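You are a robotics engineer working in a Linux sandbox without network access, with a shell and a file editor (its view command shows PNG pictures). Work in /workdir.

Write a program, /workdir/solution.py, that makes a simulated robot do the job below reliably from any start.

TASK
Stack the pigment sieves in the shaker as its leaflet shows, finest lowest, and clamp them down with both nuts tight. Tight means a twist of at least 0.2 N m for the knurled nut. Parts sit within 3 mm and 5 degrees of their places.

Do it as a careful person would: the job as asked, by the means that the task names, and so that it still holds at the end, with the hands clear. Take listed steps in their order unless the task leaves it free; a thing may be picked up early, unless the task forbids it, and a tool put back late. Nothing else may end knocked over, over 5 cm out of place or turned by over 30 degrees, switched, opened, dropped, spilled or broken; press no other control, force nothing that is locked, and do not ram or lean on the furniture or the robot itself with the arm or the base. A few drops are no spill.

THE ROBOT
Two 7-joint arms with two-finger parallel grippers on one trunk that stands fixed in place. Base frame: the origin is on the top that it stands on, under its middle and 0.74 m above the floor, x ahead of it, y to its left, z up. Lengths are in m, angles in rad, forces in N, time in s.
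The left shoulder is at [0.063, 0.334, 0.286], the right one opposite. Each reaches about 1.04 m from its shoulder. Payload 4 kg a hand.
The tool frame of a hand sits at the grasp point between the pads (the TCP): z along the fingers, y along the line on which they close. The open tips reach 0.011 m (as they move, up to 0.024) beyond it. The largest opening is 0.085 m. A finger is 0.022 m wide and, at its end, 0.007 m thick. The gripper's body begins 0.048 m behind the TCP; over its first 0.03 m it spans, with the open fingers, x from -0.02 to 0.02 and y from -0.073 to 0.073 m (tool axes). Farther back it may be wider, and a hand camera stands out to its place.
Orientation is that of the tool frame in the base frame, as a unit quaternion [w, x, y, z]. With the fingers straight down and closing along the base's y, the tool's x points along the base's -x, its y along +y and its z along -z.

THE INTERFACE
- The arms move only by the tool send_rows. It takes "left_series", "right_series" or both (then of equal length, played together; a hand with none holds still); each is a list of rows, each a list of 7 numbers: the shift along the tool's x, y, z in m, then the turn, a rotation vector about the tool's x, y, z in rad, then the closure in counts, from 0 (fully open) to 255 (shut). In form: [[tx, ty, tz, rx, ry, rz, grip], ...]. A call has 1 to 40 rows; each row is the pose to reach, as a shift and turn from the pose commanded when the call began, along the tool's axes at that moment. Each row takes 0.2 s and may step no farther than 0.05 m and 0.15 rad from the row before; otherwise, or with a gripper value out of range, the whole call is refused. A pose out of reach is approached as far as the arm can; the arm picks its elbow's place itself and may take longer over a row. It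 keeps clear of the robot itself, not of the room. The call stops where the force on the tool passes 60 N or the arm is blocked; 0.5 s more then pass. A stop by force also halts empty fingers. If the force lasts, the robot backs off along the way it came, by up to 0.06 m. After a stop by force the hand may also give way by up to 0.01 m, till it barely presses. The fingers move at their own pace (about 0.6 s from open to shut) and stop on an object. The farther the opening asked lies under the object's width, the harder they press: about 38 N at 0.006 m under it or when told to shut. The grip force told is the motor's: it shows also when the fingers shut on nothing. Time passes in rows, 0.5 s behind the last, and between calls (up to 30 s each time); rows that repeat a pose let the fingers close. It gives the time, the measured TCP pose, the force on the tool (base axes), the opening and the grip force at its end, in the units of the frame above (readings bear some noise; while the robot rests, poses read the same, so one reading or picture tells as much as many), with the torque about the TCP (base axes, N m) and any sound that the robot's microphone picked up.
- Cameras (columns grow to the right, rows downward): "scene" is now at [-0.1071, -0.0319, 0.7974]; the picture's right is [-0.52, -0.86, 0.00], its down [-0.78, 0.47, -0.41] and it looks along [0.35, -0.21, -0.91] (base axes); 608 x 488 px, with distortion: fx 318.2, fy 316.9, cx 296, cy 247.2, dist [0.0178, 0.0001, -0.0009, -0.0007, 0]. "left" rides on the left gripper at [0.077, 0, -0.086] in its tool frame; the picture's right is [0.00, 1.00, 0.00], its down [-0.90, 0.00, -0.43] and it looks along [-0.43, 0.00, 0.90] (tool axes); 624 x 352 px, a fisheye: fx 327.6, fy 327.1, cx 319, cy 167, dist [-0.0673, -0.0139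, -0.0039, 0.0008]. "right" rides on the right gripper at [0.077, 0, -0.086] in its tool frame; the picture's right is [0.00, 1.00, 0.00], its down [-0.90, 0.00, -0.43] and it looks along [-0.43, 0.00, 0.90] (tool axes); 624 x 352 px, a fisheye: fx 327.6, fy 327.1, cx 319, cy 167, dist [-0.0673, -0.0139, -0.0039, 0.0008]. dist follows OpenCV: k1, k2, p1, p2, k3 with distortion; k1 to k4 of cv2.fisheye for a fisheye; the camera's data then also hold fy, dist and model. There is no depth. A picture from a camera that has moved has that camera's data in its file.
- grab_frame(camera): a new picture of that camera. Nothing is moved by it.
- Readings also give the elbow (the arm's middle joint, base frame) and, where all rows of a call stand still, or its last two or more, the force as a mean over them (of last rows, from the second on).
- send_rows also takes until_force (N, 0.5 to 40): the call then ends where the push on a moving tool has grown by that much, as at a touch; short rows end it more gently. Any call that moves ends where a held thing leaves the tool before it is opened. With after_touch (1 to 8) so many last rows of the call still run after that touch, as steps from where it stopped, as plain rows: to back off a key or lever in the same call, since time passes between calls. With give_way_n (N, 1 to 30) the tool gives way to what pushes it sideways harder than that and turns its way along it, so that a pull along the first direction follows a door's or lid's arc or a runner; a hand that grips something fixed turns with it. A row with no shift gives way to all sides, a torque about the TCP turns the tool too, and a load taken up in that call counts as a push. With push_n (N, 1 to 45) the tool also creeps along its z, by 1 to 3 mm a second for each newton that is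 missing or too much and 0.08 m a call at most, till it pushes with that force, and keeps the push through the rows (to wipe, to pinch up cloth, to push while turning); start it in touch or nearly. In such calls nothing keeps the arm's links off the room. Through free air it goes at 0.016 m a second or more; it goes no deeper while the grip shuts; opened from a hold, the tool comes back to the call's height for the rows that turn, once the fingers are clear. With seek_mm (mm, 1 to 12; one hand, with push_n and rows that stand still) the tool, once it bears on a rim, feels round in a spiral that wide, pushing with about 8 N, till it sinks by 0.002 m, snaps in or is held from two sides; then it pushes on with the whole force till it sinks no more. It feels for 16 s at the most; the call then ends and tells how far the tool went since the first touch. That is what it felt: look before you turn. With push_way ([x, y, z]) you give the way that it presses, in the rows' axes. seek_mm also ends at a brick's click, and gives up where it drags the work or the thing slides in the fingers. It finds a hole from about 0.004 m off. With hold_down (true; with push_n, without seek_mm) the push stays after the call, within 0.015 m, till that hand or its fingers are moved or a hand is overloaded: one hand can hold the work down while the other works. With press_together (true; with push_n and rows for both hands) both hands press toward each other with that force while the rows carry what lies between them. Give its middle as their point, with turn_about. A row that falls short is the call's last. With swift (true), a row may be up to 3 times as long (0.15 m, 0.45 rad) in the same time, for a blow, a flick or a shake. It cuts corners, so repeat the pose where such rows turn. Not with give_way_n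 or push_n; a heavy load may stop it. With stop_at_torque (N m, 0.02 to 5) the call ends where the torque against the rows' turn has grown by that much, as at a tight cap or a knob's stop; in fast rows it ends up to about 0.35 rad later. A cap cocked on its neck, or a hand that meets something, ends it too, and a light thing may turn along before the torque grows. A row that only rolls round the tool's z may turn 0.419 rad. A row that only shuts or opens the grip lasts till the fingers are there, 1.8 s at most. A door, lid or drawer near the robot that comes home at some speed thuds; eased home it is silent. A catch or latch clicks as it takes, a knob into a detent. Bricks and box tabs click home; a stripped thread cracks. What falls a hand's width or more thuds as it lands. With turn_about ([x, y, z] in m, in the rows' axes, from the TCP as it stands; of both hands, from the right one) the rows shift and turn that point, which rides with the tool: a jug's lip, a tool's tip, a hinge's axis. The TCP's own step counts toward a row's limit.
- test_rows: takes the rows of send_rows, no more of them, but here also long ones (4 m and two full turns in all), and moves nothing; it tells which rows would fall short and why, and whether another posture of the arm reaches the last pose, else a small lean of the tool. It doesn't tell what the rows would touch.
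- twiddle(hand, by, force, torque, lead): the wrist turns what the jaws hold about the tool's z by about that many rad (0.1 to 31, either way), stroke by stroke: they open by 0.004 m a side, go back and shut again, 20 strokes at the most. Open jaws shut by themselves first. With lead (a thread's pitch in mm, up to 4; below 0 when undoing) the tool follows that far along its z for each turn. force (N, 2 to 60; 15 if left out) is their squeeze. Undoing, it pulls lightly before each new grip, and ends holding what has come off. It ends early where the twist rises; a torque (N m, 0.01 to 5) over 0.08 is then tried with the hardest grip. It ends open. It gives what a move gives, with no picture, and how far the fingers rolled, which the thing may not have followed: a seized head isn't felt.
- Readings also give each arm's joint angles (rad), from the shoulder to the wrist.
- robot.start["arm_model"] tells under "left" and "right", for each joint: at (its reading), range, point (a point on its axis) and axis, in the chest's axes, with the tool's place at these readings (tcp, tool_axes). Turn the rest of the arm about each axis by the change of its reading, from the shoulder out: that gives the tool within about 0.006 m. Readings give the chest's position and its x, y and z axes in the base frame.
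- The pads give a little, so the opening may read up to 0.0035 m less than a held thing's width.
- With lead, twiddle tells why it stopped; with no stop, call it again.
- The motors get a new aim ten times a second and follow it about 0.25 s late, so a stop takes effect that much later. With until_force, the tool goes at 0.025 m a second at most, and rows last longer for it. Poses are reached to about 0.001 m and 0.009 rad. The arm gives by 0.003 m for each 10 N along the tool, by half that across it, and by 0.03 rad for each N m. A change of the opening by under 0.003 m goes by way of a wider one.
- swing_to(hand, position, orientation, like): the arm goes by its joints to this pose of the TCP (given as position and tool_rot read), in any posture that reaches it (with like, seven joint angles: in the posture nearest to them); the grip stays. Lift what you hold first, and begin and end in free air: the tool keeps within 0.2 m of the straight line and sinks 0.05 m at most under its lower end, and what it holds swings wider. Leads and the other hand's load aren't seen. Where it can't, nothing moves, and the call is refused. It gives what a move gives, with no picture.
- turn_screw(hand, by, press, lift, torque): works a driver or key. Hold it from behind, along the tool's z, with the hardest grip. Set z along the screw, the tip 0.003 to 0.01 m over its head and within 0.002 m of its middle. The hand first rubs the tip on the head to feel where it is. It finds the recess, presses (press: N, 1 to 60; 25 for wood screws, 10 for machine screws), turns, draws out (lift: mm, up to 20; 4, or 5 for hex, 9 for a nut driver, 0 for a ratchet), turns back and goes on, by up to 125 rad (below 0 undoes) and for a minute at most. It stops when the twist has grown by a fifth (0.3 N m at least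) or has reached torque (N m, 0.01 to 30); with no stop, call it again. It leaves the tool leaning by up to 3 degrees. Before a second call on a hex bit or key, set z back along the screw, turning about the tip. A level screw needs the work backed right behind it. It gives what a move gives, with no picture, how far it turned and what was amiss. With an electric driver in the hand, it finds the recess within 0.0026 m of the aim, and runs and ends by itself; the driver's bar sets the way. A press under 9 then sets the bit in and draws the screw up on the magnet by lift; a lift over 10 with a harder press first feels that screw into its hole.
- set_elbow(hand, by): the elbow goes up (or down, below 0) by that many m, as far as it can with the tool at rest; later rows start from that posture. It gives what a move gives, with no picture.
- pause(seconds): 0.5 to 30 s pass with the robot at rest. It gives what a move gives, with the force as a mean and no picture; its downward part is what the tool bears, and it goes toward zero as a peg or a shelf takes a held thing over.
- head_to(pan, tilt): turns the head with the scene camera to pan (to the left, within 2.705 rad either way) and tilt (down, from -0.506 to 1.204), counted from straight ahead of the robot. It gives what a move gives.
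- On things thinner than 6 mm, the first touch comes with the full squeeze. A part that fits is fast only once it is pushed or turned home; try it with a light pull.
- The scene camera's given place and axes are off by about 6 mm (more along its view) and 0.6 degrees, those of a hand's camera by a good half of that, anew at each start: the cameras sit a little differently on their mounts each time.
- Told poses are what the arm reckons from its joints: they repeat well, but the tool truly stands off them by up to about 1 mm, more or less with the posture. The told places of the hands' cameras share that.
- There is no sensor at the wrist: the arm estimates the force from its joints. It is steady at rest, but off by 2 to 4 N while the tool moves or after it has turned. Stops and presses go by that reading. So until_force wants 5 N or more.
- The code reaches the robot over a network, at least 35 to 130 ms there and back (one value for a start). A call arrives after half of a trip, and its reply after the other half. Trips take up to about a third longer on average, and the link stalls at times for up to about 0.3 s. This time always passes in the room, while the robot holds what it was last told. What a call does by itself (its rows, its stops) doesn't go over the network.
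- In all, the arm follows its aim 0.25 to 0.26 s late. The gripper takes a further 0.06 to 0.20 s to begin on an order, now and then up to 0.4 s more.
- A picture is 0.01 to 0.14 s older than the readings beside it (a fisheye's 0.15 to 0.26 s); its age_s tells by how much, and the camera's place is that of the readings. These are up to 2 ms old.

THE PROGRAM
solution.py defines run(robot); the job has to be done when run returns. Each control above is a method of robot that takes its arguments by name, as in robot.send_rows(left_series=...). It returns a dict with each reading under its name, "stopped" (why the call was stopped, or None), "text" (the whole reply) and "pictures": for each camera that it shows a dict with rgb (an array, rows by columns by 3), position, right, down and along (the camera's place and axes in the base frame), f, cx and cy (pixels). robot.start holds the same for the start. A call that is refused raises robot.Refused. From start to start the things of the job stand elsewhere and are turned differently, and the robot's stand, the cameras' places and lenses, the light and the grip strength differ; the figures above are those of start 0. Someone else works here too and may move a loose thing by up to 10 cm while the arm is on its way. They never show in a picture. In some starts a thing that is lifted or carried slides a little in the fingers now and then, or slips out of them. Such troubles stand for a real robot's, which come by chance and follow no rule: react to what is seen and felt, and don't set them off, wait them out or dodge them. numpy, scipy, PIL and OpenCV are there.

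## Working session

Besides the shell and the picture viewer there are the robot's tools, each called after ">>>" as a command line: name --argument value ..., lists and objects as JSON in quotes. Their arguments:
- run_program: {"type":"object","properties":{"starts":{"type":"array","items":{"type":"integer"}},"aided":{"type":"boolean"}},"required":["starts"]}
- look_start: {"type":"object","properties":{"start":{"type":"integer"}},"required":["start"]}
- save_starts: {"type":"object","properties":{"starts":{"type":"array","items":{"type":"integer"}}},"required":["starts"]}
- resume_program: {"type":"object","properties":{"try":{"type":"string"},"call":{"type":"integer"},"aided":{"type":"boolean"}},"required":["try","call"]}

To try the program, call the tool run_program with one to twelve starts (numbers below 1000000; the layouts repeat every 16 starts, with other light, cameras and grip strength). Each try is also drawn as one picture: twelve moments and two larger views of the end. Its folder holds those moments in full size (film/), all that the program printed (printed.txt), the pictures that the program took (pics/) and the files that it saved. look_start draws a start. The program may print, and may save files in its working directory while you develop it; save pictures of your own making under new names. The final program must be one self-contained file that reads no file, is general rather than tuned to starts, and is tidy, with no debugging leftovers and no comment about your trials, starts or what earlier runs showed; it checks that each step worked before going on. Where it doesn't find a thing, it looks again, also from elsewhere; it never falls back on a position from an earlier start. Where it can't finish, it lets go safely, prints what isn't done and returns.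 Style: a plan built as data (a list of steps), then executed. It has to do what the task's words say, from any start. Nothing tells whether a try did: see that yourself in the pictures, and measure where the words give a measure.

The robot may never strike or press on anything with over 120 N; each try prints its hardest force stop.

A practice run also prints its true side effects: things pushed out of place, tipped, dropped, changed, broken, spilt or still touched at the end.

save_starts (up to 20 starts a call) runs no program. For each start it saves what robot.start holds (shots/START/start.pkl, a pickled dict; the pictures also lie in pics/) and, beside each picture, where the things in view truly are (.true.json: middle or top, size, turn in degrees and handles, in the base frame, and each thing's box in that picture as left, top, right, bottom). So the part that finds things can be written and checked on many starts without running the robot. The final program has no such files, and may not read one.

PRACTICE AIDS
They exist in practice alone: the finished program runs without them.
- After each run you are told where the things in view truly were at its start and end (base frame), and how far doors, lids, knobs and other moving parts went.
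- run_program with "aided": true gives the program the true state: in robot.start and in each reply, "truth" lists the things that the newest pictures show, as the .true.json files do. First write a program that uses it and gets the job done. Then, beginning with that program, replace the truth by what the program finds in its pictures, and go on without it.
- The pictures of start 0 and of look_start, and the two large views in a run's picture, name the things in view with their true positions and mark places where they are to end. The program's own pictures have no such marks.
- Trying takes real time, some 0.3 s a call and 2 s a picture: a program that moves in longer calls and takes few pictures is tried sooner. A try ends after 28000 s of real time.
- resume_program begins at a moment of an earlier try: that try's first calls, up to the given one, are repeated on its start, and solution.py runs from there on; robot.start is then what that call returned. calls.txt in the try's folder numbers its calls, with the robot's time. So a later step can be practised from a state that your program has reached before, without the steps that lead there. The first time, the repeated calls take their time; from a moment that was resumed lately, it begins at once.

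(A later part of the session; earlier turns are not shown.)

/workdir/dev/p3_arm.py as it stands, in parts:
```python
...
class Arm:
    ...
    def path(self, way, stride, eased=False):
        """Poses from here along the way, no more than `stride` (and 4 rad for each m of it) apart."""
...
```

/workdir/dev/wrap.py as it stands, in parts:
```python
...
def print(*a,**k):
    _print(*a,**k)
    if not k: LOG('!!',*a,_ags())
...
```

```bash
cd /workdir/dev && cat p3_arm.py p4_bench.py
```

```text
# ---------------------------------------------------------------------------------- moving

class Trouble(Exception):
    """A step did not go as it should."""


FLIP = np.diag([-1.0, 1.0, -1.0, 1.0])
WIDE = 0.085                # the fingers fully open
EMPTY = 0.0015              # fingers that shut this far hold nothing
CRUISE_Z = 0.225            # at this height the empty hand clears everything on the table
WRIST = 0.3095              # from the wrist's middle to the TCP


def pointing_down(position, yaw, lean=(0, 0, 0)):
    """The tool's pose with its camera on the side opposite to `yaw`, leaning by a rotation vector."""
    return pose(position, lean) @ pose(turn=yaw * UP) @ FLIP


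def pitched(tool, lean):
    """The tool turned about its closing line, its finger tips staying as low as they were."""
    tips = pose([0, 0, 0.02])
    return raised(tool @ tips @ pose(turn=[0, lean, 0]) @ inverse(tips), 0.011 * abs(np.sin(lean)))


class Arm:
    """One arm, moved along straight lines between tool poses."""

    def __init__(self, robot, side):
        self.robot, self.side = robot, side
        self.shoulder = np.add(robot.start["chest position"], robot.start["arm_model"][side]["point"][1])
        self.camera = Camera()
        self.holding = False
        self.read(robot.start)
        self.aim = self.pose
        self.closure = self.counts(self.opening)

    @staticmethod
    def counts(opening):
        return float(np.interp(opening, [0, 0.018, 0.035, 0.052, 0.069, WIDE], [255, 200, 150, 100, 50, 0]))

    def read(self, reply):
        w, x, y, z = reply[self.side + "_tool_rot"]
        self.pose = pose(reply[self.side + "_position"], Rotation.from_quat([x, y, z, w]).as_rotvec())
        self.opening = reply[self.side + "_opening"]
        if self.holding and (self.opening < EMPTY or "left the tool" in (reply.get("stopped") or "")):
            self.holding, self.aim = False, self.pose
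            raise Trouble("it slipped out of the fingers")

    def call(self, control, **arguments):
        """Use a control that moves the arm, and go on from where it ends."""
        reply = getattr(self.robot, control)(**arguments)
        self.read(reply)
        self.aim = self.pose
        return reply

    def coordinates(self, tool):
        """Position, lean and yaw of a pose; the yaw is counted as the wrist can turn to it."""
        axis = np.cross(-UP, tool[:3, 2])
        lean = axis / max(norm(axis), 1e-9) * np.arctan2(norm(axis), -tool[2, 2])
        yaw = turn_of(pose(turn=-lean) @ tool @ FLIP)[2]
        return np.r_[tool[:3, 3], lean, self.easy_yaw(tool) + wrapped(yaw - self.easy_yaw(tool))]

    def easy_yaw(self, tool):
        """The yaw at which the last joint is in the middle of its range."""
        return np.pi + bearing(tool[:3, 3] - self.shoulder)

    def strain(self, tool):
        return abs(self.coordinates(tool)[6] - self.easy_yaw(tool))

    def reaches(self, tool):
        span = norm(apply(tool, [0, 0, -WRIST]) - self.shoulder)
        return 0.253 < span < 0.70 and self.strain(tool) < 140 * DEG

    def blend(self, start, end, share):
        c = (1 - share) * self.coordinates(start) + share * self.coordinates(end)
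        return pointing_down(c[:3], c[6], c[3:6])

    def path(self, way, stride, eased=False):
        """Poses from here along the way, no more than `stride` (and 4 rad for each m of it) apart."""
        poses = []
        for start, end in zip([self.aim, *way], way):
            change = self.coordinates(end) - self.coordinates(start)
            length = max(norm(change[:3]), (norm(change[3:6]) + abs(change[6])) / 4)
            count = max(1, int(np.ceil(length / stride * (np.pi / 2 if eased else 1))))
            shares = np.arange(1, count + 1) / count
            poses += [self.blend(start, end, share) for share in (np.sin(shares * np.pi / 2) ** 2 if eased else shares)]
        return poses

    def send(self, poses, **options):
        """Go through these poses. True if the last was reached, False if the arm was stopped."""
        for first in range(0, len(poses), 40):
            chunk = poses[first:first + 40]
            steps = [inverse(self.aim) @ tool for tool in chunk]
            rows = [[*step[:3, 3].tolist(), *turn_of(step).tolist(), self.closure] for step in steps]
            if self.call("send_rows", **{self.side + "_series": rows}, **options)["stopped"] or "push_n" in options:
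                return False
            miss = inverse(chunk[-1]) @ self.pose
            if norm(miss[:3, 3]) > 8 * MM or norm(turn_of(miss)) > 3 * DEG:
                raise Trouble("the arm fell short of its pose")
            self.aim = chunk[-1]
        self.aim = self.blend(self.aim, self.pose, 0.7)     # so that the next move makes up for the miss
        return True

    def move(self, *way):
        """Go through free air along these poses."""
        if not self.send(self.path(way, 0.03 if self.holding else 0.036, eased=True)):
            raise Trouble("the arm was stopped on its way")

    def feel(self, goal, stride=2 * MM, force=6):
        """Creep to this pose. True if it was reached, False if something was touched before."""
        return self.send(self.path([goal], stride), until_force=force)

    def seek(self):
        """Press down lightly and feel round for the opening."""
        self.send([self.aim] * 4, push_n=6, seek_mm=3, push_way=(-self.aim[2, :3]).tolist())

    def open_to(self, opening):
        self.holding = False
        self.closure = self.counts(opening)
        self.send([self.aim])

    def shut(self):
        self.holding, self.closure = False, 255
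        self.send([self.aim])
        self.holding = self.opening > EMPTY

    def go_home(self):
        """Swing into the posture from which the arm works: elbow up, hand ahead of the shoulder."""
        self.call("swing_to", hand=self.side, position=[self.shoulder[0] + 0.30, self.shoulder[1], 0.30],
                  orientation=[0, 1, 0, 0], like=[0, 0, 0, 1.9, 0, 1.2, 0])

    def look(self):
        self.read(self.robot.pause(seconds=0.6))
        picture = self.robot.grab_frame(camera=self.side)["pictures"][self.side]
        return View(picture, self.pose, min(self.opening, WIDE), self.camera)


# ---------------------------------------------------------------------------------- the bench

SEEN = 0.55                 # the least agreement at which a part counts as seen


def resting(shape, turn, level):
    """The pose at x = y = 0 in which the shape, turned so, rests on this level."""
    return at_height(turn, level - min(apply(turn, solid.corners())[:, 2].min() for solid in shape.solids))


def ways_to_lie(shape):
    """The turns in which a shape may lie, in groups that differ only by their yaw."""
    yaws = [pose(turn=angle * DEG * UP) for angle in np.arange(0, 180, 7.5)]
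    if shape is NUT:
        on_edge = [[yaw @ pose(turn=[side * np.pi / 2, 0, 0]) for yaw in yaws[::2]] for side in (-1, 1)]
        return [[pose()], [pose(turn=[np.pi, 0, 0])], *on_edge]
    return [yaws if shape in (SHAKER, BAR) else [pose()]]


class Bench:
    """What is known of the parts: where each was last seen, and which of them are in the shaker."""

    def __init__(self):
        self.places = {}
        self.fitted = []

    def seat(self, part):
        return self.places[BASE] @ pose(part.seat)

    def is_seated(self, part):
        offset = inverse(self.seat(part)) @ self.places[part]
        askew = abs(offset[1, 0]) if part is CLAMP else 0
        return norm(offset[:2, 3]) < 3 * MM and abs(offset[2, 3]) < 4 * MM and max(tilt_of(offset), askew) < 4 * DEG

    def note(self, part, place):
        if part is BASE:
            for rider in self.fitted:
                self.places[rider] = place @ inverse(self.places[BASE]) @ self.places[rider]
        self.places[part] = place

    def sights(self, part, views, level):
        """The views, each with the mask in which nothing hides the part if it stands on this level."""
        bodies = [apply(place, solid.corners()) for other, place in self.places.items()
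                  for solid in other.shape.solids if other is not part or solid in POSTS]
        bodies = [body for body in bodies if body[:, 2].max() > level + 0.010]
        return [(view, view.clear(bodies)) for view in views]

    def confirm(self, part, views):
        """Measure the part anew. False if it is not about where it was."""
        place = self.places[part]
        agreement, place = measure(part.shape, place, self.sights(part, views, place[2, 3]))
        if agreement > SEEN:
            self.note(part, place)
        return agreement > SEEN

    def levels(self, part):
        """The heights on which the part may lie, the likeliest first."""
        if part is BASE:
            return [BOARD_Z]
        rests = [BOARD_Z + 0.0106] if part is CLAMP else []
        top = CLAMP if part in NUTS else part
        return [*rests, BOARD_Z, BOARD_Z + PLATE.z1, self.seat(top)[2, 3], 0.0]

    def find(self, part, views, middle, radius):
        """Search the pictures for the part. Its pose, or None if they do not show it."""
        best, found = SEEN, None
        for level in self.levels(part):
            sights = self.sights(part, views, level)
            for turns in ways_to_lie(part.shape):
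                stances = [resting(part.shape, turn, level) for turn in turns]
                guesses = []
                for view, clear in sights:
                    guesses += [guess for guess in spot(view, part.shape, stances, middle, radius, clear)
                                if all(apart(guess, other) > 3 * MM for other in guesses)]
                for guess in guesses:
                    agreement, place = measure(part.shape, guess, sights)
                    if agreement > best:
                        best, found = agreement, place
            if best > 0.75:
                break
        return found

    def calibrate(self, views):
        """Fit the camera's mount together with the sharp-edged parts and the open fingers."""
        parts = [part for part in self.places if part not in RINGS]
        targets = [Target(part.shape, self.places[part], SLIDING, self.sights(part, views, self.places[part][2, 3]))
                   for part in parts]
        fit(targets + [pads_target(view) for view in views], (10, 7, 5, 3, 2, 2), views[0].camera)
        for part in self.places:
            self.confirm(part, views)

    def room(self, tools, opening, part, grip=None):
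        """The least gap that the hand, and with `grip` the part in it, leave to all other parts."""
        points = np.vstack([apply(place, solid.filling()) for other, place in self.places.items()
                            for solid in other.shape.solids if other is not part])
        local = np.vstack([apply(inverse(tool), points) for tool in tools])
        local = local[norm(local[:, :2], axis=1) < 0.12]
        gaps = [solid.distance(local) for solid in HAND_BODY + finger_solids(opening)]
        if grip is not None:
            gaps += [solid.distance(apply(inverse(grip), local)) for solid in part.shape.solids]
        return np.min(gaps, initial=0.02)
```

```bash
cd /workdir/dev && cat p5_job.py; cat wrap.py x_notw.py lg.sh
```

```text
# ---------------------------------------------------------------------------------- handling

# How a kind of part is held: the TCP and the tool's yaws in the part's frame, the opening with
# which the fingers go round it, and the width between them when they have shut.
Hold = namedtuple("Hold", "point yaws opening width")
HOLDS = {
    "ring": Hold((0, -0.0357, 0.037), (0, np.pi), 0.030, 0.004),
    "cover": Hold((0, 0, 0.036), (np.pi / 2,), 0.042, 0.014),
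    "bar": Hold((0, 0, 0.024), (0, np.pi), 0.050, 0.028),
    "nut": Hold((0, 0, 0.027), (np.pi / 2,), 0.045, 0.0255),
}

# Where the hand looks from: x, y and yaw in degrees, in the shaker's frame.
LOOKOUTS = [(-0.10, -0.04, 0), (-0.15, -0.06, 90), (0.15, -0.06, 90), (0.10, -0.04, 180)]

STANDOFF = 0.075            # a part is looked at from this far above its grasp
CARRY_Z = 0.067             # a carried part passes over the others at this height
LANE = 0.11                 # and it is raised this far in front of its seat
HOVER = 0.022               # the last look at it is taken this far above its first touch
PITCH = 1.25                # of the posts' thread, in mm
FREE_RUN = 28.0             # a nut turns this far and still leaves the bar some play


class Job:
    """The steps of the plan. Each checks its outcome and raises Trouble if that is not as it should be."""

    def __init__(self, robot):
        self.arms = [Arm(robot, "right"), Arm(robot, "left")]
        self.bench = Bench()
        self.load = None        # the part that was taken up and has not been set down
        self.grip = None        # its pose in the tool frame
        self.taken_from = None

    # ------------------------------------------------------------------ getting about

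    def over_the_top(self, goal):
        top = CRUISE_Z + (0.02 if self.arm.holding else 0)
        return [at_height(tool, max(top, tool[2, 3])) for tool in (self.arm.aim, goal)] + [goal]

    def travel(self, goal):
        if not self.arm.reaches(goal):
            raise Trouble("the place is out of reach")
        self.arm.move(*self.over_the_top(goal))

    def carry(self, goal):
        """Bring the load to this tool pose, low over the board if there is a clear way."""
        front = -self.bench.places[BASE][:3, 1]
        entry = pose(LANE * front) @ goal
        low = at_height(entry, self.arm.aim[2, 3])
        corner = pose(front * (front @ (low - self.arm.aim)[:3, 3])) @ self.arm.aim
        ways = [[goal]] if apart(self.arm.aim, goal) < 0.03 else [[low, entry, goal], [corner, low, entry, goal]]
        for way in ways:
            tools = self.arm.path(way, 0.012)
            if all(map(self.arm.reaches, tools)) and self.bench.room(tools, self.arm.opening, self.load, self.grip) > 8 * MM:
                return self.arm.move(*way)
        self.travel(goal)

    def stand_clear(self):
        """Raise the working hand above the table."""
        self.arm.move(at_height(self.arm.aim, max(0.30, self.arm.aim[2, 3])))

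    # ------------------------------------------------------------------ finding

    def find_shaker(self):
        """Look for the shaker with each hand in turn; the one that sees it does the work."""
        for self.arm, idle in (self.arms, self.arms[::-1]):
            idle.move(at_height(moved_to(idle.aim, idle.shoulder + [0.36, 0, 0]), 0.36))
            self.stand_clear()
            self.arm.go_home()
            self.arm.open_to(WIDE)
            home = self.arm.aim
            for shift in ((0, 0, 0), (0.08, 0.15, 0), (0.08, -0.15, 0), (0.2, 0, 0)):
                self.arm.move(pose(shift) @ home)
                view = self.arm.look()
                align_with_pads(view)
                place = self.bench.find(BASE, [view], view.hand[:3, 3], 0.35)
                if place is not None:
                    return self.note_shaker(place)
        raise Trouble("the shaker is not to be seen")

    def note_shaker(self, place):
        """The shaker's front is the side that faces away from the arm."""
        backward = place[:3, 1] @ (place[:3, 3] - self.arm.shoulder) > 0
        self.bench.note(BASE, place @ pose(turn=np.pi * UP) if backward else place)

    def lookouts(self):
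        tools = [at_height(self.bench.places[BASE] @ pointing_down([x, y, 0], yaw * DEG), CRUISE_Z) for x, y, yaw in LOOKOUTS]
        return list(filter(self.arm.reaches, tools))

    def survey(self):
        """Look at the board from all sides, calibrate the camera and find every part."""
        bench = self.bench
        bench.places = {BASE: bench.places[BASE]}
        views = [self.arm.look()]
        for lookout in self.lookouts():
            self.travel(lookout)
            views.append(self.arm.look())
        bench.calibrate(views)
        if not bench.confirm(BASE, views[-1:]):
            self.search(BASE)
            raise Trouble("the shaker was moved")
        shaker = bench.places[BASE]
        for part in [*RINGS[::-1], LID, CLAMP, *NUTS]:
            place = bench.find(part, views, shaker[:3, 3], 0.42)
            if place is None:
                self.search(part)
            else:
                bench.note(part, place)
        bench.calibrate(views)
        bench.places.update(zip(NUTS, sorted(map(bench.places.get, NUTS), key=lambda nut: nut[:3, 3] @ shaker[:3, 0])))
        for part in [*RINGS, LID, *NUTS]:
            self.note_front(part, views)

    def note_front(self, part, views):
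        """A sieve's front is its label; any side of another round part may serve."""
        place, shaker = self.bench.places[part], self.bench.places[BASE]
        place = place @ pose(turn=bearing(place[:3, :3].T @ shaker[:3, 0]) * UP)
        if part in RINGS[1:]:
            place = place @ pose(turn=label_turn(part.shape, place, self.bench.sights(part, views, place[2, 3])) * UP)
        self.bench.note(part, place)

    def search(self, part):
        """Look for a part from more and more sides: near where it was last, then all over the board."""
        last = self.bench.places.get(part, self.bench.places[BASE])
        outward = self.arm.easy_yaw(last) + np.pi
        nearby = [at_height(pointing_down(last[:3, 3] + 0.05 * heading(outward + side), outward + side + np.pi), CRUISE_Z)
                  for side in np.array([-70, 70, 0]) * DEG]
        views = []
        for lookout in [*filter(self.arm.reaches, nearby), *self.lookouts()]:
            self.travel(lookout)
            self.arm.open_to(WIDE)
            views.append(self.arm.look())
            place = self.bench.find(part, views[-3:], last[:3, 3], min(0.1 * len(views), 0.5)) if views[1:] else None
            if place is not None and part is BASE:
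                return self.note_shaker(place)
            if place is not None:
                self.bench.note(part, place)
                return None if part is CLAMP else self.note_front(part, views)
        raise Trouble(f"the {part.name} is not to be seen")

    # ------------------------------------------------------------------ taking up

    def choose_grasp(self, part):
        """A hold that leaves room for the hand here and at the shaker, and the part's turn in it."""
        point, yaws, opening, _ = HOLDS[part.shape.kind]
        place, seat = self.bench.places[part], self.bench.seat(part)
        spins = (0, np.pi) if part is CLAMP else np.arange(-180, 180, 15) * DEG
        options = []
        for yaw, lean in product(yaws, np.array([0, -12, 12, -24, 24]) * DEG):
            hold = pitched(pointing_down(point, yaw), lean)
            ends = [raised(seat @ hold, by) for by in (0, 0.03, 0.06)]
            if all(map(self.arm.reaches, ends)) and self.bench.room(ends, opening, part) > 0:
                for spin in spins:
                    turn = pose(turn=spin * UP)
                    cost = 20 * abs(lean) + (part is not CLAMP) * abs(spin) + 0.5 * self.arm.strain(place @ turn @ hold)
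                    options.append((cost, turn, hold))
        options.sort(key=lambda option: option[0])
        for gap, (_, turn, hold) in product((8 * MM, 3 * MM, 0), options):
            tools = [raised(place @ turn @ hold, by) for by in np.linspace(0, STANDOFF, 4)]
            if all(map(self.arm.reaches, tools)) and self.bench.room(tools, opening, part) > gap:
                return turn, hold
        raise Trouble(f"there is no room to grasp the {part.name}")

    def approach(self, part):
        """Bring the hand over the part and see that the part is still there."""
        for _ in range(4):
            turn, hold = self.choose_grasp(part)
            expected = self.bench.places[part]
            self.arm.open_to(HOLDS[part.shape.kind].opening)
            self.travel(raised(expected @ turn @ hold, STANDOFF))
            if not self.bench.confirm(part, [self.arm.look()]):
                self.search(part)
            elif apart(expected, self.bench.places[part]) < 8 * MM:
                return self.bench.places[part] @ turn @ hold, hold
        raise Trouble(f"the {part.name} does not stay put")

    def take_up(self, part, grasp, hold):
        arm = self.arm
        if not (arm.feel(raised(grasp, 0.035), 5 * MM, 9) and arm.feel(raised(grasp, 0.008), 4 * MM, 8) and arm.feel(grasp)):
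            if arm.pose[2, 3] - grasp[2, 3] > 3 * MM:
                raise Trouble("the fingers met something")
        arm.shut()
        if abs(arm.opening - HOLDS[part.shape.kind].width) > 3 * MM:
            arm.open_to(HOLDS[part.shape.kind].opening)
            raise Trouble(f"the fingers missed the {part.name}")
        self.load, self.grip, self.taken_from = part, inverse(hold), grasp @ inverse(hold)
        arm.move(raised(arm.aim, max(CARRY_Z - self.taken_from[2, 3], 0.035)))
        self.check_grip()

    def check_grip(self):
        """See how the load sits in the fingers. Gives the view."""
        view, part = self.arm.look(), self.load
        place = view.hand @ self.grip
        sights = self.bench.sights(part, [view], place[2, 3])
        slid = sweep(view, part.shape, place, [pose(-by * MM * UP) for by in np.arange(-3, 16, 0.5)], sights[0][1], 2)
        pads = view.hand @ pose([0, 0, 0.015])
        plain = Target(part.shape, slid, [0, MM, 5 * MM, 0, 0, DEG * (part is CLAMP)], sights, pads)
        fit([plain])
        askew = Target(part.shape, plain.place(), [5 * MM, MM, 5 * MM, 2 * DEG, 10 * DEG, 0], sights, pads)
        fit([askew], (9, 7, 5, 3, 2))
        differs = abs(askew.change[0]) > 4 * MM or abs(askew.change[4]) > 4 * DEG
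        best = askew if differs and askew.agreement() > plain.agreement() + 0.25 else plain
        change = inverse(place) @ best.place()
        if best.agreement() < 0.4:
            raise Trouble(f"the {part.name} does not sit right in the fingers")
        if best is askew:
            self.grip = self.grip @ change
        elif abs(change[2, 3]) > 2 * MM:
            self.grip = self.grip @ pose(change[2, 3] * UP)
        self.bench.note(part, view.hand @ self.grip)
        return view

    # ------------------------------------------------------------------ setting down

    def let_go(self):
        self.bench.note(self.load, self.arm.pose @ self.grip)
        opening, self.load = HOLDS[self.load.shape.kind].opening, None
        self.arm.open_to(opening)

    def insert(self):
        """Lower the load into its seat; it is in when it comes to bear at the right depth."""
        arm, part = self.arm, self.load

        def goal():
            return self.bench.seat(part) @ inverse(self.grip)

        def gap():
            return arm.pose[2, 3] - goal()[2, 3]

        self.carry(raised(goal(), part.entry + HOVER))
        for _ in range(3):
            if not self.bench.confirm(BASE, [self.check_grip()]):
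                raise Trouble("the shaker is not where it was")
            if arm.feel(raised(goal(), part.entry + 0.010), 4 * MM, 8):
                arm.feel(raised(goal(), part.entry + 0.003))
            bears = not arm.feel(raised(goal(), -0.006))
            for _ in range(2):
                if gap() > 3 * MM and part not in NUTS:
                    arm.seek()
            if bears and gap() < min(3 * MM, 0.7 * part.entry):
                return
            arm.feel(at_height(arm.aim, goal()[2, 3] + part.entry + HOVER), 4 * MM, 10)
        raise Trouble(f"the {part.name} does not go into its place")

    def put_back(self):
        goal = self.taken_from @ inverse(self.grip)
        self.travel(raised(goal, 0.03))
        self.arm.feel(raised(goal, -0.006), 3 * MM)
        self.let_go()

    def recover(self):
        """After trouble: set down what is held, or find what was dropped."""
        if self.load:
            self.arm.shut()
        if self.arm.holding:
            self.put_back()
        elif self.load:
            part, self.load = self.load, None
            self.bench.note(part, self.arm.pose @ self.grip)
            self.search(part)
        self.arm.move(self.over_the_top(self.arm.aim)[0])

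    def fit_part(self, part):
        """Take a part from where it lies to its seat in the shaker."""
        if not self.bench.is_seated(part):
            self.take_up(part, *self.approach(part))
            self.insert()
            self.let_go()
            self.arm.move(raised(self.arm.aim, 0.05))
            view = self.arm.look()
            self.bench.confirm(BASE, [view])
            self.bench.note(part, self.bench.seat(part))
            if not (self.bench.confirm(part, [view]) and self.bench.is_seated(part)):
                self.search(part)
            if not self.bench.is_seated(part):
                raise Trouble(f"the {part.name} does not sit in its place")
        self.bench.fitted.append(part)

    # ------------------------------------------------------------------ the nuts

    def screw(self, nut, by, torque):
        """Turn a nut on its post by this much at most. Gives the turn, and whether the torque was reached."""
        arm, (point, (yaw,), opening, _) = self.arm, HOLDS["nut"]
        grasp = at_height(self.bench.seat(nut), self.bench.places[nut][2, 3]) @ pointing_down(point, yaw)
        arm.open_to(opening)
        self.travel(raised(grasp, 0.03))
        if not arm.feel(grasp, 4 * MM, 8):
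            raise Trouble("the fingers met something")
        turned, reached = 0.0, False
        while by - turned > 1 and not reached:
            reply = arm.call("twiddle", hand=arm.side, by=min(by - turned, 14), force=15, torque=torque, lead=PITCH)
            reached = "torque asked" in (reply["stopped"] or "")
            turned += reply["fingers rolled"]
            self.bench.note(nut, raised(self.bench.places[nut], -reply["fingers rolled"] * PITCH * MM / (2 * np.pi)))
            if reply["stopped"] and not reached:
                raise Trouble(reply["stopped"])
        return turned, reached

    def run_down(self, nut):
        self.screw(nut, FREE_RUN, 0.07)

    def tighten(self, torque):
        for _ in range(4):
            results = [self.screw(nut, 14, torque) for nut in NUTS]
            if all(reached and turned < 0.6 for turned, reached in results):
                return
        raise Trouble("the nuts do not come tight")


# ---------------------------------------------------------------------------------- the plan

Step = namedtuple("Step", "title action arguments", defaults=[()])

PLAN = [
    Step("find the shaker", Job.find_shaker),
    Step("find the parts", Job.survey),
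    *[Step(f"fit the {part.name}", Job.fit_part, [part]) for part in STACK],
    *[step for nut in NUTS for step in (Step(f"set the {nut.name} on its post", Job.fit_part, [nut]),
                                        Step(f"run the {nut.name} down", Job.run_down, [nut]))],
    Step("bring both nuts to bear", Job.tighten, [0.07]),
    Step("tighten both nuts", Job.tighten, [0.3]),
    Step("take the hand away", Job.stand_clear),
]
ATTEMPTS = 5


def run(robot):
    job = Job(robot)

    def succeeds(step):
        try:
            step.action(job, *step.arguments)
            return True
        except (Trouble, robot.Refused) as trouble:
            print(f"Could not {step.title}: {trouble}.")
            return False

    for index, step in enumerate(PLAN):
        for _ in range(ATTEMPTS):
            if succeeds(step):
                break
            succeeds(Step("recover", Job.recover))
        else:
            succeeds(PLAN[-1])
            print("Not done: " + "; ".join(step.title for step in PLAN[index:-1]) + ".")
            return
    print("The sieves are stacked and clamped.")


# ================= development wrapper (not part of the program) =================
import pickle as _pk, traceback as _tb
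def LOG(*a):
    with np.printoptions(precision=2,suppress=True,linewidth=250): print(*a,file=open('log.txt','a'))
class _Spy:
    def __init__(s,r): s.r=r;s.start=r.start;s.Refused=r.Refused;s.n=0;s.last=r.start;s.truth=r.start.get('truth');s.seen={}
    def __getattr__(s,name):
        def call(**kw):
            rep=getattr(s.r,name)(**kw);s.n+=1
            if name=='grab_frame':
                l=s.last;q=l['right_tool_rot'];s.truth=rep.get('truth')
                _pk.dump(dict(pic=rep['pictures'][kw['camera']],p=np.array(l['right_position']),R=Rotation.from_quat([*q[1:],q[0]]).as_matrix(),truth=s.truth,opening=l['right_opening']),open(f'{s.n:03d}.pkl','wb'))
                ch=[]
                for t in s.truth or []:
                    if 'tilt' not in t: continue
                    k=(t['name'],*t['centre'],t['tilt'],t['yaw'])
                    if k not in s.seen and s.seen: ch.append(f"{t['name'].split()[-1]}{[round(1000*x) for x in t['centre']]}y{t['yaw']:.0f}t{t['tilt']}".replace(' ',''))
                for t in s.truth or []:
                    if 'tilt' in t: s.seen[(t['name'],*t['centre'],t['tilt'],t['yaw'])]=1
                LOG(f'#{s.n} PIC',*ch)
            elif name=='test_rows': LOG(f'#{s.n} test',rep['text'][:300])
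            else:
                s.last=rep;h='left' if 'left_series' in kw else 'right'
                o={k:(len(v) if k.endswith('series') else v) for k,v in kw.items() if k not in('hand','position','orientation','like')}
                f=lambda k,m=1,d=1:str([round(x*m,d) for x in rep[h+k]]).replace(' ','')
                LOG(f"#{s.n} t={rep['time_s']} {name[:5]} {list(o.values())} p={f('_position',1000)} F={f('_contact_force')} op={rep[h+'_opening']*1000:.1f} q={f('_joint angles',1,2)}",rep.get('fingers rolled',''),(rep['stopped'] or '')[:110])
            return rep
        return call
_AG=[]
def _ps(T):
    if T is None: return 'None'
    return f"[{T[0,3]*1e3:.1f},{T[1,3]*1e3:.1f},{T[2,3]*1e3:.1f}]y{bearing(T[:3,0])/DEG:.1f}t{tilt_of(T)/DEG:.1f}"
def _hook(cls,name,after=None,before=None):
    f=getattr(cls,name)
    def g(*a,**k):
        if before: before(*a)
        r=f(*a,**k)
        if after: after(r,*a)
        return r
    setattr(cls,name,g)
def _ags():
    ts=list({id(t):(t,a) for t,a in _AG[-5:]}.values())[-2:];_AG.clear()
    return ' '.join(f"(a={a:.2f} d={np.round(np.r_[t.change[:3]*1e3,t.change[3:6]/DEG],1).tolist()})".replace(', ',',').replace('0.0,','0,') for t,a in ts)
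_hook(Target,'agreement',lambda r,t:_AG.append((t,r)))
_hook(Bench,'confirm',lambda r,b,p,*a:LOG('  confirm',p.name,bool(r),_ps(b.places[p]),_ags()),lambda *a:_AG.clear())
_hook(Bench,'find',lambda r,b,p,*a:LOG('  find',p.name,_ps(r),sorted({round(float(x),2) for t,x in _AG if len(t.sights)>1})[-4:]),lambda *a:_AG.clear())
_hook(Job,'check_grip',lambda r,j:LOG('  grip',_ps(j.grip),_ags()),lambda *a:_AG.clear())
_hook(Job,'note_front',lambda r,j,p,v:LOG('  front',p.name,_ps(j.bench.places[p])))
_hook(Job,'choose_grasp',lambda r,j,p:LOG('== grasp',p.name,_ps(r[0]),_ps(r[1])))
_hook(Bench,'calibrate',lambda r,b,v:_pk.dump((v[0].camera.mount,v[0].camera.gains),open('cam.cal','wb')))
_print=print
def print(*a,**k):
    _print(*a,**k)
    if not k: LOG('!!',*a,_ags())
_run=run
def run(robot):
    global SPY
    SPY=_Spy(robot)
    try: _run(SPY)
    except Exception: LOG(_tb.format_exc());raise
PLAN=[s for s in PLAN if s.action not in (Job.run_down,Job.tighten)]
#!/bin/bash
# compact log: lg.sh DIR
sed -E 's/ q=\[[^]]*\]//; s/stopped in row ([0-9]+) \(right hand\): the force on the tool changed.*/TOUCH\1/; s/stopped in row [0-9]+ \(right hand\): //; s/; the commanded.*//; s/ send_//; s/-0,/0,/g;s/,-?0.0\]/]/g;s/,0,0,0\]/]/g' /workdir/runs/$1/log.txt
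```

```bash
cd /workdir/dev && cat vt.py ev.py st.py mont.py; ls ../runs; ls ../runs/014_start58 | tail -12
```

```text
exec(''.join(open('/workdir/dev/'+f).read() for f in 'p1_geo.py p2_vis.py p3_arm.py p4_bench.py p5_job.py'.split()))
import pickle,glob,time,sys
from mont import mont
np.set_printoptions(precision=2,suppress=True,linewidth=200)
def loadv(f,cam):
    d=pickle.load(open(f,'rb'));H=np.eye(4);H[:3,:3]=d['R'];H[:3,3]=d['p']
    v=View(d['pic'],H,min(.085,d.get('opening',.085)),cam);v.truth=d.get('truth');v.name=f.split('/')[-1][:-4];v.opening=d.get('opening',.085);return v
def runcam(R):
    c=Camera();c.mount,c.gains=pickle.load(open(R+'/cam.cal','rb'));return c
def draw(view,items=(),S=2,clear=None,box=None,bodies=()):
    im=cv2.resize(view.picture['rgb'][...,::-1],None,fx=S,fy=S,interpolation=cv2.INTER_CUBIC)
    P=lambda p:tuple(np.round((p+.5)*S-.5).astype(int).tolist())
    for b in bodies: cv2.polylines(im,[np.round((view.project(view.hull(b))+.5)*S-.5).astype(np.int32)],True,(255,0,255),1)
    for it in items:
        sh,pl=it[:2]
        for t in traces(view,sh,pl,it[2] if len(it)>2 else view.clear()):
            if not len(t.points): continue
            o,w=edge_offsets(view,t,3)
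            for p,oo,ww in zip(t.pixels,o,w): cv2.circle(im,P(p),0 if S<3 else 1,(0,255,0) if ww>.5 and abs(oo)<1.3 else (255,0,255),-1)
    if box: im=im[box[1]*S:box[3]*S,box[0]*S:box[2]*S].copy()
    cv2.putText(im,getattr(view,'name',''),(3,12),0,.45,(0,255,255),1)
    return im
PT=dict(zip('base pan blue green yellow red cover bar nutR nutL'.split(),[BASE,*STACK,*NUTS]));SH={k:p.shape for k,p in PT.items()}
XY=dict(pan=[.206,-.085],blue=[.321,-.575],green=[.261,-.19],yellow=[.241,-.475],red=[.336,-.09],cover=[0.201,-0.575],bar=[.416,-.33],nutL=[.391,-.186],nutR=[.391,-.474],base=[.271,-.33])
T0={k:pose([*XY[k],.019 if k=='bar' else .009],[0,0,np.pi/2]) for k in XY}
def bodies(k,T): return [apply(T,s.corners()) for s in SH[k].solids]
def mv(M): return np.r_[M[:3,3],turn_of(M)]*1000
def fakejob():
    class R: start=pickle.load(open('/workdir/shots/0/start.pkl','rb'))
    j=Job(R);j.bench.places={PT[k]:T0[k] for k in PT};return j
import sys,re,subprocess
for d in sys.argv[1:]:
    L=subprocess.run(['./lg.sh',d.rstrip('/').split('/')[-1]],capture_output=True,text=True).stdout.splitlines();print('=====',d[-10:])
    for i,l in enumerate(L):
        if l.startswith('!! Could'):
            prev=[x for x in L[:i] if x.startswith('#') and 'PIC' not in x][-1]
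            pics=' '.join(x.split('PIC')[1] for x in L[i:i+22] if 'PIC' in x)
            pics=re.sub(r' (basket|tube|yoke|nozzle|leaflet|cap|knob)\S+','',pics)
            f=[x.strip() for x in L[i:i+40] if x.startswith('  find')][:2]
            print(l[13:].split(' (')[0][:70],'|',' '.join(prev.split()[:1]),re.search(r'p=\S+',prev)[0],re.search(r'op=.*',prev)[0][:22],'|',' '.join(pics.split()[:2]),'|',*[re.sub(r'find [a-z0-9 ]+','',x) for x in f])
import sys,re,subprocess,numpy as np,collections
S=collections.defaultdict(list);K=collections.Counter();A=collections.defaultdict(list);SL=[]
for d in sys.argv[1:]:
    L=subprocess.run(['./lg.sh',d.rstrip('/').split('/')[-1]],capture_output=True,text=True).stdout.splitlines();cur=None
    for i,l in enumerate(L):
        if l.startswith('== grasp'): cur=l[9:l.index('[')].strip();g0=None
        if not cur: continue
        if '[4, 6, 3,' in l: K[cur]+=1
        m=re.match(r'  confirm shaker (\w+) \[(\S+?),(\S+?),.*?y(\S+?)t.*a=(\S+)',l)
        if m: S[cur].append([float(m[2])-271,float(m[3])+330,float(m[4])-90,float(m[5])])
        elif l.startswith('  confirm') and 'True' in l: A['c '+cur].append(float(re.search(r'a=(\S+)',l)[1]))
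        if l.startswith('  grip'):
            A['g '+cur].append(float(re.findall(r'a=(\S+)',l)[-1]));g=l.split()[1]
            if g!=g0 and not re.search(r',(37|36|24|27)\.0\].*t180',g): SL.append(f'{d[-2:]}:{cur[:5]}:{g}')
            g0=g
np.set_printoptions(precision=2,suppress=True)
for k in S: a=np.array(S[k]);print(k,'seeks',K[k],'base mean',a.mean(0)[:3],'sd',a.std(0)[:3],'min a',a[:,3].min(),'confirm',np.percentile(A['c '+k],[0,50]),'grip',np.percentile(A['g '+k],[0,50]))
print(*SL)
import sys,pickle,cv2,numpy as np
def load(f):
    if f.endswith('.pkl'):
        d=pickle.load(open(f,'rb'));return d['pic']['rgb'][...,::-1].copy()
    return cv2.imread(f)
def mont(ims,cols=2,scale=1):
    h=max(i.shape[0] for i in ims);w=max(i.shape[1] for i in ims)
    rows=-(-len(ims)//cols);M=np.zeros((rows*h,cols*w,3),np.uint8)
    for k,i in enumerate(ims): M[k//cols*h:k//cols*h+i.shape[0],k%cols*w:k%cols*w+i.shape[1]]=i
    return cv2.resize(M,None,fx=scale,fy=scale,interpolation=cv2.INTER_CUBIC if scale>1 else cv2.INTER_AREA)
if __name__=='__main__':
    out,cols,scale=sys.argv[1],int(sys.argv[2]),float(sys.argv[3])
    ims=[]
    for f in sys.argv[4:]:
        i=load(f);cv2.putText(i,f.split('/')[-1][:-4],(3,12),0,0.45,(0,255,255),1);ims.append(i)
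    cv2.imwrite(out,mont(ims,cols,scale))
002_start0
003_start0
004_start0
005_start0
006_start0
007_start0
008_start0
011_start19
011_start25
011_start27
011_start39
011_start42
011_start43
011_start49
011_start58
012_start19
012_start27
012_start39
012_start4
012_start43
012_start60
013_start58
014_start58
015_start1
015_start19
015_start2
015_start25
015_start27
015_start3
015_start39
015_start42
015_start43
015_start49
015_start5
015_start6
198.pkl
205.pkl
208.pkl
215.pkl
calls.txt
cam.cal
film
film.png
log.txt
pics
printed.txt
solution.py
```

View /workdir/start0/pics/000_scene.png

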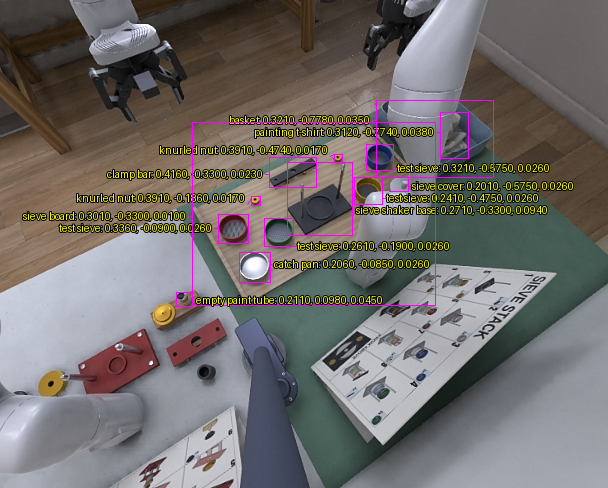

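```bash
cd /workdir/dev && ./lg.sh 014_start58 | tail -75
```

```text
#162 PIC bar[416,-330,71]y90t0
  grip [0.5,-0.1,24.1]y-179.9t179.7 (a=0.97 d=[0.5,0,-0.2,0.3,-0.1]) (a=0.76 d=[0,-0.1,-0.2,0,0,0.1])
#163 t=318.9 [40] p=[382.4,-329.6,91.0] F=[-0.6,-0.6,0.5] op=28.1  
#164 t=322.7 [16] p=[272.1,-329.1,231.9] F=[0.8,0.3,-1.0] op=28.1  
#165 t=323.9 pause [0.6] p=[272.3,-329.1,231.8] F=[1.2,1.0,-1.6] op=28.1  
#166 PIC bar[272,-330,212]y-90t0
  grip [1.8,-0.0,24.3]y-180.0t179.0 (a=0.93 d=[1.5,0,0.1,0,-0.9]) (a=0.73 d=[0,0.1,0.6,0,0])
  confirm shaker True [271.3,-329.8,9.0]y90.0t0.0 (a=1.00 d=[-0.3,0.4,0,0,0,-0.1])
#167 t=325.4 [3, 8] p=[271.7,-327.0,220.4] F=[-1.6,-1.7,1.3] op=28.1  
#168 t=326.8 [4, 6] p=[270.9,-327.9,213.1] F=[0.7,1.3,-1.0] op=28.1  
#169 t=330.8 [17, 6] p=[271.5,-328.2,186.4] F=[-1.2,-0.1,2.1] op=28.1  TOUCH16
#170 t=332.0 [1] p=[271.6,-328.2,186.4] F=[-1.2,-0.1,1.4] op=49.8  
#171 t=333.2 [3] p=[271.4,-328.0,236.6] F=[-0.5,-1.1,-1.5] op=49.8  
#172 t=334.4 pause [0.6] p=[271.5,-327.8,236.4] F=[0.0,-1.6,-0.6] op=49.8  
#173 PIC bar[271,-329,166]y-90t0
  confirm shaker True [271.3,-329.8,9.0]y90.0t0.0 (a=1.00 d=[0,-0.1,0,0,0,0.1])
  confirm clamp bar True [271.5,-330.8,162.0]y90.0t0.0 (a=0.71 d=[0.1,-1.0]) (a=0.91 d=[0.1,0.2,-0.6,1.8,-0.7,0.1])
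== grasp first nut [0.0,0.0]y0.0t0.0 [0.0,0.0,27.0]y-90.0t180.0
#174 t=335.7 [1] p=[271.5,-327.8,236.4] F=[0.2,-1.3,-0.4] op=44.5  
#175 t=341.1 [24] p=[390.8,-473.3,111.2] F=[-1.5,0.1,1.4] op=44.5  
#176 t=342.4 pause [0.6] p=[390.8,-473.5,111.6] F=[-1.3,-0.7,1.7] op=44.5  
#177 PIC
  confirm first nut True [391.2,-473.6,9.0]y90.0t0.0 (a=1.00 d=[0.1,0.4])
#178 t=344.9 [9, 9] p=[391.1,-473.8,70.6] F=[1.2,0.4,-0.8] op=44.5  
#179 t=347.0 [7, 8] p=[391.0,-473.7,44.3] F=[-1.4,-0.2,2.0] op=44.5  
#180 t=348.6 [5, 6] p=[391.7,-473.8,35.9] F=[-0.7,0.2,-1.0] op=44.5  
#181 t=350.1 [1] p=[391.7,-473.8,35.8] F=[-0.1,-0.2,0.3] op=25.8  
#182 t=351.5 [4] p=[391.8,-473.8,94.3] F=[-0.1,0.7,-1.7] op=25.8  
#183 t=352.8 pause [0.6] p=[391.7,-473.5,93.8] F=[-0.6,1.1,-1.8] op=25.8  
#184 PIC nut[391,-474,75]y-90t3
  grip [-0.0,-0.0,27.0]y-90.0t180.0 (a=0.96 d=[-0.6,0.1,0.8,-0.7,1.7]) (a=0.93 d=[0,-0.3])
#185 t=357.3 [18] p=[271.3,-390.2,227.7] F=[0.6,0.7,-0.7] op=25.8  
#186 t=358.6 pause [0.6] p=[271.6,-390.1,227.7] F=[0.9,1.5,-1.6] op=25.8  
#187 PIC nut[271,-390,209]y-90t2
  grip [-0.0,-0.0,27.0]y-90.0t180.0 (a=0.77 d=[3.7,0.1,-4.2,-0.2,0.5]) (a=0.72 d=[0,-0.1,-0.5,0,0])
  confirm shaker True [270.4,-329.7,9.0]y89.7t0.0 (a=1.00 d=[-1.0,0.1,0,0,0,-0.3])
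#188 t=360.2 [4, 8] p=[270.3,-390.1,215.5] F=[-1.8,0.0] op=25.8  
#189 t=361.6 [4, 6] p=[270.2,-390.1,208.7] F=[1.5,-0.4,-0.5] op=25.8  
#190 t=363.4 [6, 6] p=[270.1,-390.0,202.5] F=[-1.0,0.6,-0.2] op=25.5  TOUCH6
#191 t=364.6 [1] p=[269.5,-389.4,202.3] F=[-0.7,-0.8,-1.0] op=45.2  
#192 t=365.9 [3] p=[270.1,-389.5,252.9] F=[-1.2,0.3,-0.3] op=45.2  
#193 t=367.1 pause [0.6] p=[270.0,-389.5,252.8] F=[-1.3,-0.3,-0.8] op=45.2  
#194 PIC sieve[270,-331,64]y89t0 sieve[270,-331,90]y89t0 sieve[270,-330,116]y89t0 sieve[270,-331,142]y88t0 cover[270,-331,169]y89t0 bar[271,-330,166]y-90t0 nut[270,-390,184]y-91t0 base[270,-330,94]y90t0
  confirm shaker True [269.7,-329.9,9.0]y89.3t0.0 (a=1.00 d=[-0.6,-0.1,0,0,0,-0.4])
  confirm first nut True [270.7,-390.1,176.5]y89.3t0.0 (a=0.90 d=[1.7,-0.3])
== grasp second nut [0.0,0.0]y0.0t0.0 [0.0,0.0,27.0]y-90.0t180.0
#195 t=368.3 [1] p=[270.0,-389.5,252.8] F=[-1.0,0.0,-0.8] op=45.2  
#196 t=372.5 [17] p=[389.8,-185.5,110.6] F=[-0.9,1.5,-0.1] op=45.2  
#197 t=373.7 pause [0.6] p=[389.8,-185.6,110.6] F=[-0.9,0.9,-1.0] op=45.2  
#198 PIC
  confirm second nut True [391.0,-185.4,9.0]y90.0t0.0 (a=1.00 d=[-0.1,0.5])
#199 t=376.1 [8, 9] p=[390.2,-185.3,70.9] F=[0.1,-0.2,1.4] op=45.2  
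#200 t=378.1 [7, 8] p=[390.8,-185.3,44.0] F=[1.7,-0.2,-0.2] op=45.2  
#201 t=379.8 [5, 6] p=[390.9,-185.5,36.1] F=[-2.0,0.9,0.5] op=45.2  
#202 t=381.0 [1] p=[391.0,-185.6,36.1] F=[-1.5,1.1,-0.1] op=25.5  
#203 t=382.4 [4] p=[391.4,-185.3,94.0] F=[-1.4,1.0,-1.0] op=25.5  
#204 t=383.6 pause [0.6] p=[391.4,-185.3,94.1] F=[-0.6,1.3,-0.5] op=25.5  
#205 PIC nut[391,-186,75]y-90t1
  grip [-0.0,-0.0,27.0]y-90.0t180.0 (a=0.96 d=[0,0,-0.1,-0.2,2.1]) (a=1.00 d=[0,-0.1,0.1,0,0])
#206 t=388.1 [18] p=[269.9,-269.4,227.9] F=[-1.7,0.7,0.3] op=25.5  
#207 t=389.4 pause [0.6] p=[270.0,-269.5,227.8] F=[-1.0,1.0,0.1] op=25.5  
#208 PIC nut[270,-270,209]y-91t1
  grip [-0.0,-0.0,27.0]y-90.0t180.0 (a=0.75 d=[4.7,0.2,-5.6,-0.7,2.4]) (a=0.78 d=[0,0,-0.3,0,0])
  confirm shaker True [269.2,-329.9,9.0]y89.8t0.0 (a=1.00 d=[-0.6,-0.1,0,0,0,0.5])
#209 t=390.9 [4, 8] p=[270.0,-269.8,215.4] F=[-0.3,-0.6,-0.2] op=25.5  
#210 t=392.4 [4, 6] p=[268.9,-269.8,208.2] F=[0.1,1.4,-0.6] op=25.5  
#211 t=393.9 [6, 6] p=[270.2,-270.1,203.9] F=[-1.1,-1.1,0.3] op=25.5  TOUCH4
#212 t=394.9 [1] p=[269.5,-269.6,204.1] F=[-1.1,-1.8,0.1] op=45.2  
#213 t=396.1 [3] p=[268.7,-270.0,254.1] F=[-0.4,-0.9,0.1] op=45.2  
#214 t=397.4 pause [0.6] p=[268.7,-270.0,253.9] F=[-0.5,-0.9,0.2] op=45.2  
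#215 PIC pan[269,-331,38]y89t0 sieve[269,-330,116]y89t0 sieve[269,-331,142]y88t0 cover[269,-331,169]y89t0 bar[270,-330,166]y-91t0 nut[271,-270,184]y-93t0
  confirm shaker True [268.9,-329.8,9.0]y89.7t0.0 (a=1.00 d=[-0.3,0.2,0,0,0,-0.1])
  confirm second nut True [271.3,-270.1,176.5]y89.7t0.0 (a=0.89 d=[2.1,-0.4])
#216 t=398.7 [3] p=[269.4,-269.4,299.7] F=[0.7,-1.2,-2.0] op=45.2  
!! The sieves are stacked and clamped. 
```

```bash
cd /workdir/dev && ls -la ../v | head -30; for d in ../runs/015_*; do ./lg.sh $(basename $d) | grep -B4 -A1 '\[4, 6, 3,' | grep -v '^--' | cut -c1-170 | sed -E 's/ t=[0-9.]+//; s/ op=[0-9.]+//; s/\[4, 6, 3, [^]]*\]\]/SEEK/' | grep -E 'confirm|TOUCH|SEEK' ; done
```

```text
total 13788
drwxr-xr-x 2 agent agent    4096 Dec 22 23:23 .
drwxr-xr-x 8 agent agent    4096 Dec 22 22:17 ..
-rw-r--r-- 1 agent agent 2467530 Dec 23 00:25 a.png
-rw-r--r-- 1 agent agent 3320501 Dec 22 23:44 b.png
-rw-r--r-- 1 agent agent   12610 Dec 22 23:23 l.txt
-rw-r--r-- 1 agent agent 1112269 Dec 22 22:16 leaf.png
-rw-r--r-- 1 agent agent 1776626 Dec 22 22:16 m0.png
-rw-r--r-- 1 agent agent 1787812 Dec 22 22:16 m1.png
-rw-r--r-- 1 agent agent 1775634 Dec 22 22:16 m2.png
-rw-r--r-- 1 agent agent 1841479 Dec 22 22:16 m3.png
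  confirm shaker True [271.6,-330.2,9.0]y89.9t0.0 (a=1.00 d=[0.1,0.1])
#144 [9, 6] p=[308.0,-329.6,144.4] F=[0.4,-0.2,-1.9]  TOUCH4
#145 SEEK p=[305.2,-330.4,137.2] F=[1.5,-1.5,3.4]  
  confirm shaker True [271.4,-330.5,9.0]y89.9t0.0 (a=1.00 d=[-0.3,-0.5,0,0,0,-0.1])
#166 [9, 6] p=[307.8,-330.7,169.9] F=[-0.7,0.4]  TOUCH4
#167 SEEK p=[306.6,-329.1,161.8] F=[-1.3,0.6,0.9]  it sank and bears again, or is h
  confirm shaker True [271.7,-330.5,9.0]y89.9t0.0 (a=1.00 d=[0.1,-0.1])
#197 [9, 6] p=[308.0,-330.3,176.5] F=[-1.0,0.0,-0.5]  TOUCH5
#198 SEEK p=[304.9,-331.7,171.9] F=[-1.4,0.7,0.3]  it sank and bears again, or is h
#199 SEEK p=[307.0,-333.7,168.3] F=[-0.7,3.9,5.7]  
  confirm shaker True [271.5,-330.3,9.0]y90.0t0.0 (a=1.00 d=[0,0,0,0,0,0.2])
#229 [9, 6] p=[307.6,-330.2,170.1] F=[-0.6,-0.6,0.8]  TOUCH4
#230 SEEK p=[305.7,-331.8,162.1] F=[0.7,-1.3,1.8]  it sank and bears again, or is held from two 
```

```bash
cd /workdir && ls runs/00[2-4]_start0/pics | head -60; python3 -c "
import cv2
im=cv2.imread('shots/0/pics/000_scene.png') if __import__('os').path.exists('shots/0/pics/000_scene.png') else None
print(None if im is None else im.shape)"
```

```text
runs/002_start0/pics:
000_left.json
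000_left.png
000_right.json
000_right.png
000_scene.json
000_scene.png
003_right.json
003_right.png
004_scene.json
004_scene.png
006_right.json
006_right.png
008_right.json
008_right.png
013_right.json
013_right.png
018_right.json
018_right.png
023_right.json
023_right.png
028_right.json
028_right.png
033_right.json
033_right.png
038_right.json
038_right.png
041_right.json
041_right.png
044_right.json
044_right.png
045_scene.json
045_scene.png
047_right.json
047_right.png
048_scene.json
048_scene.png
050_right.json
050_right.png
051_scene.json
051_scene.png
053_right.json
053_right.png
055_right.json
055_right.png
057_right.json
057_right.png

runs/003_start0/pics:
000_left.json
000_left.png
000_right.json
000_right.png
000_scene.json
000_scene.png
005_right.json
005_right.png
009_right.json
009_right.png
014_right.json
(488, 608, 3)
```

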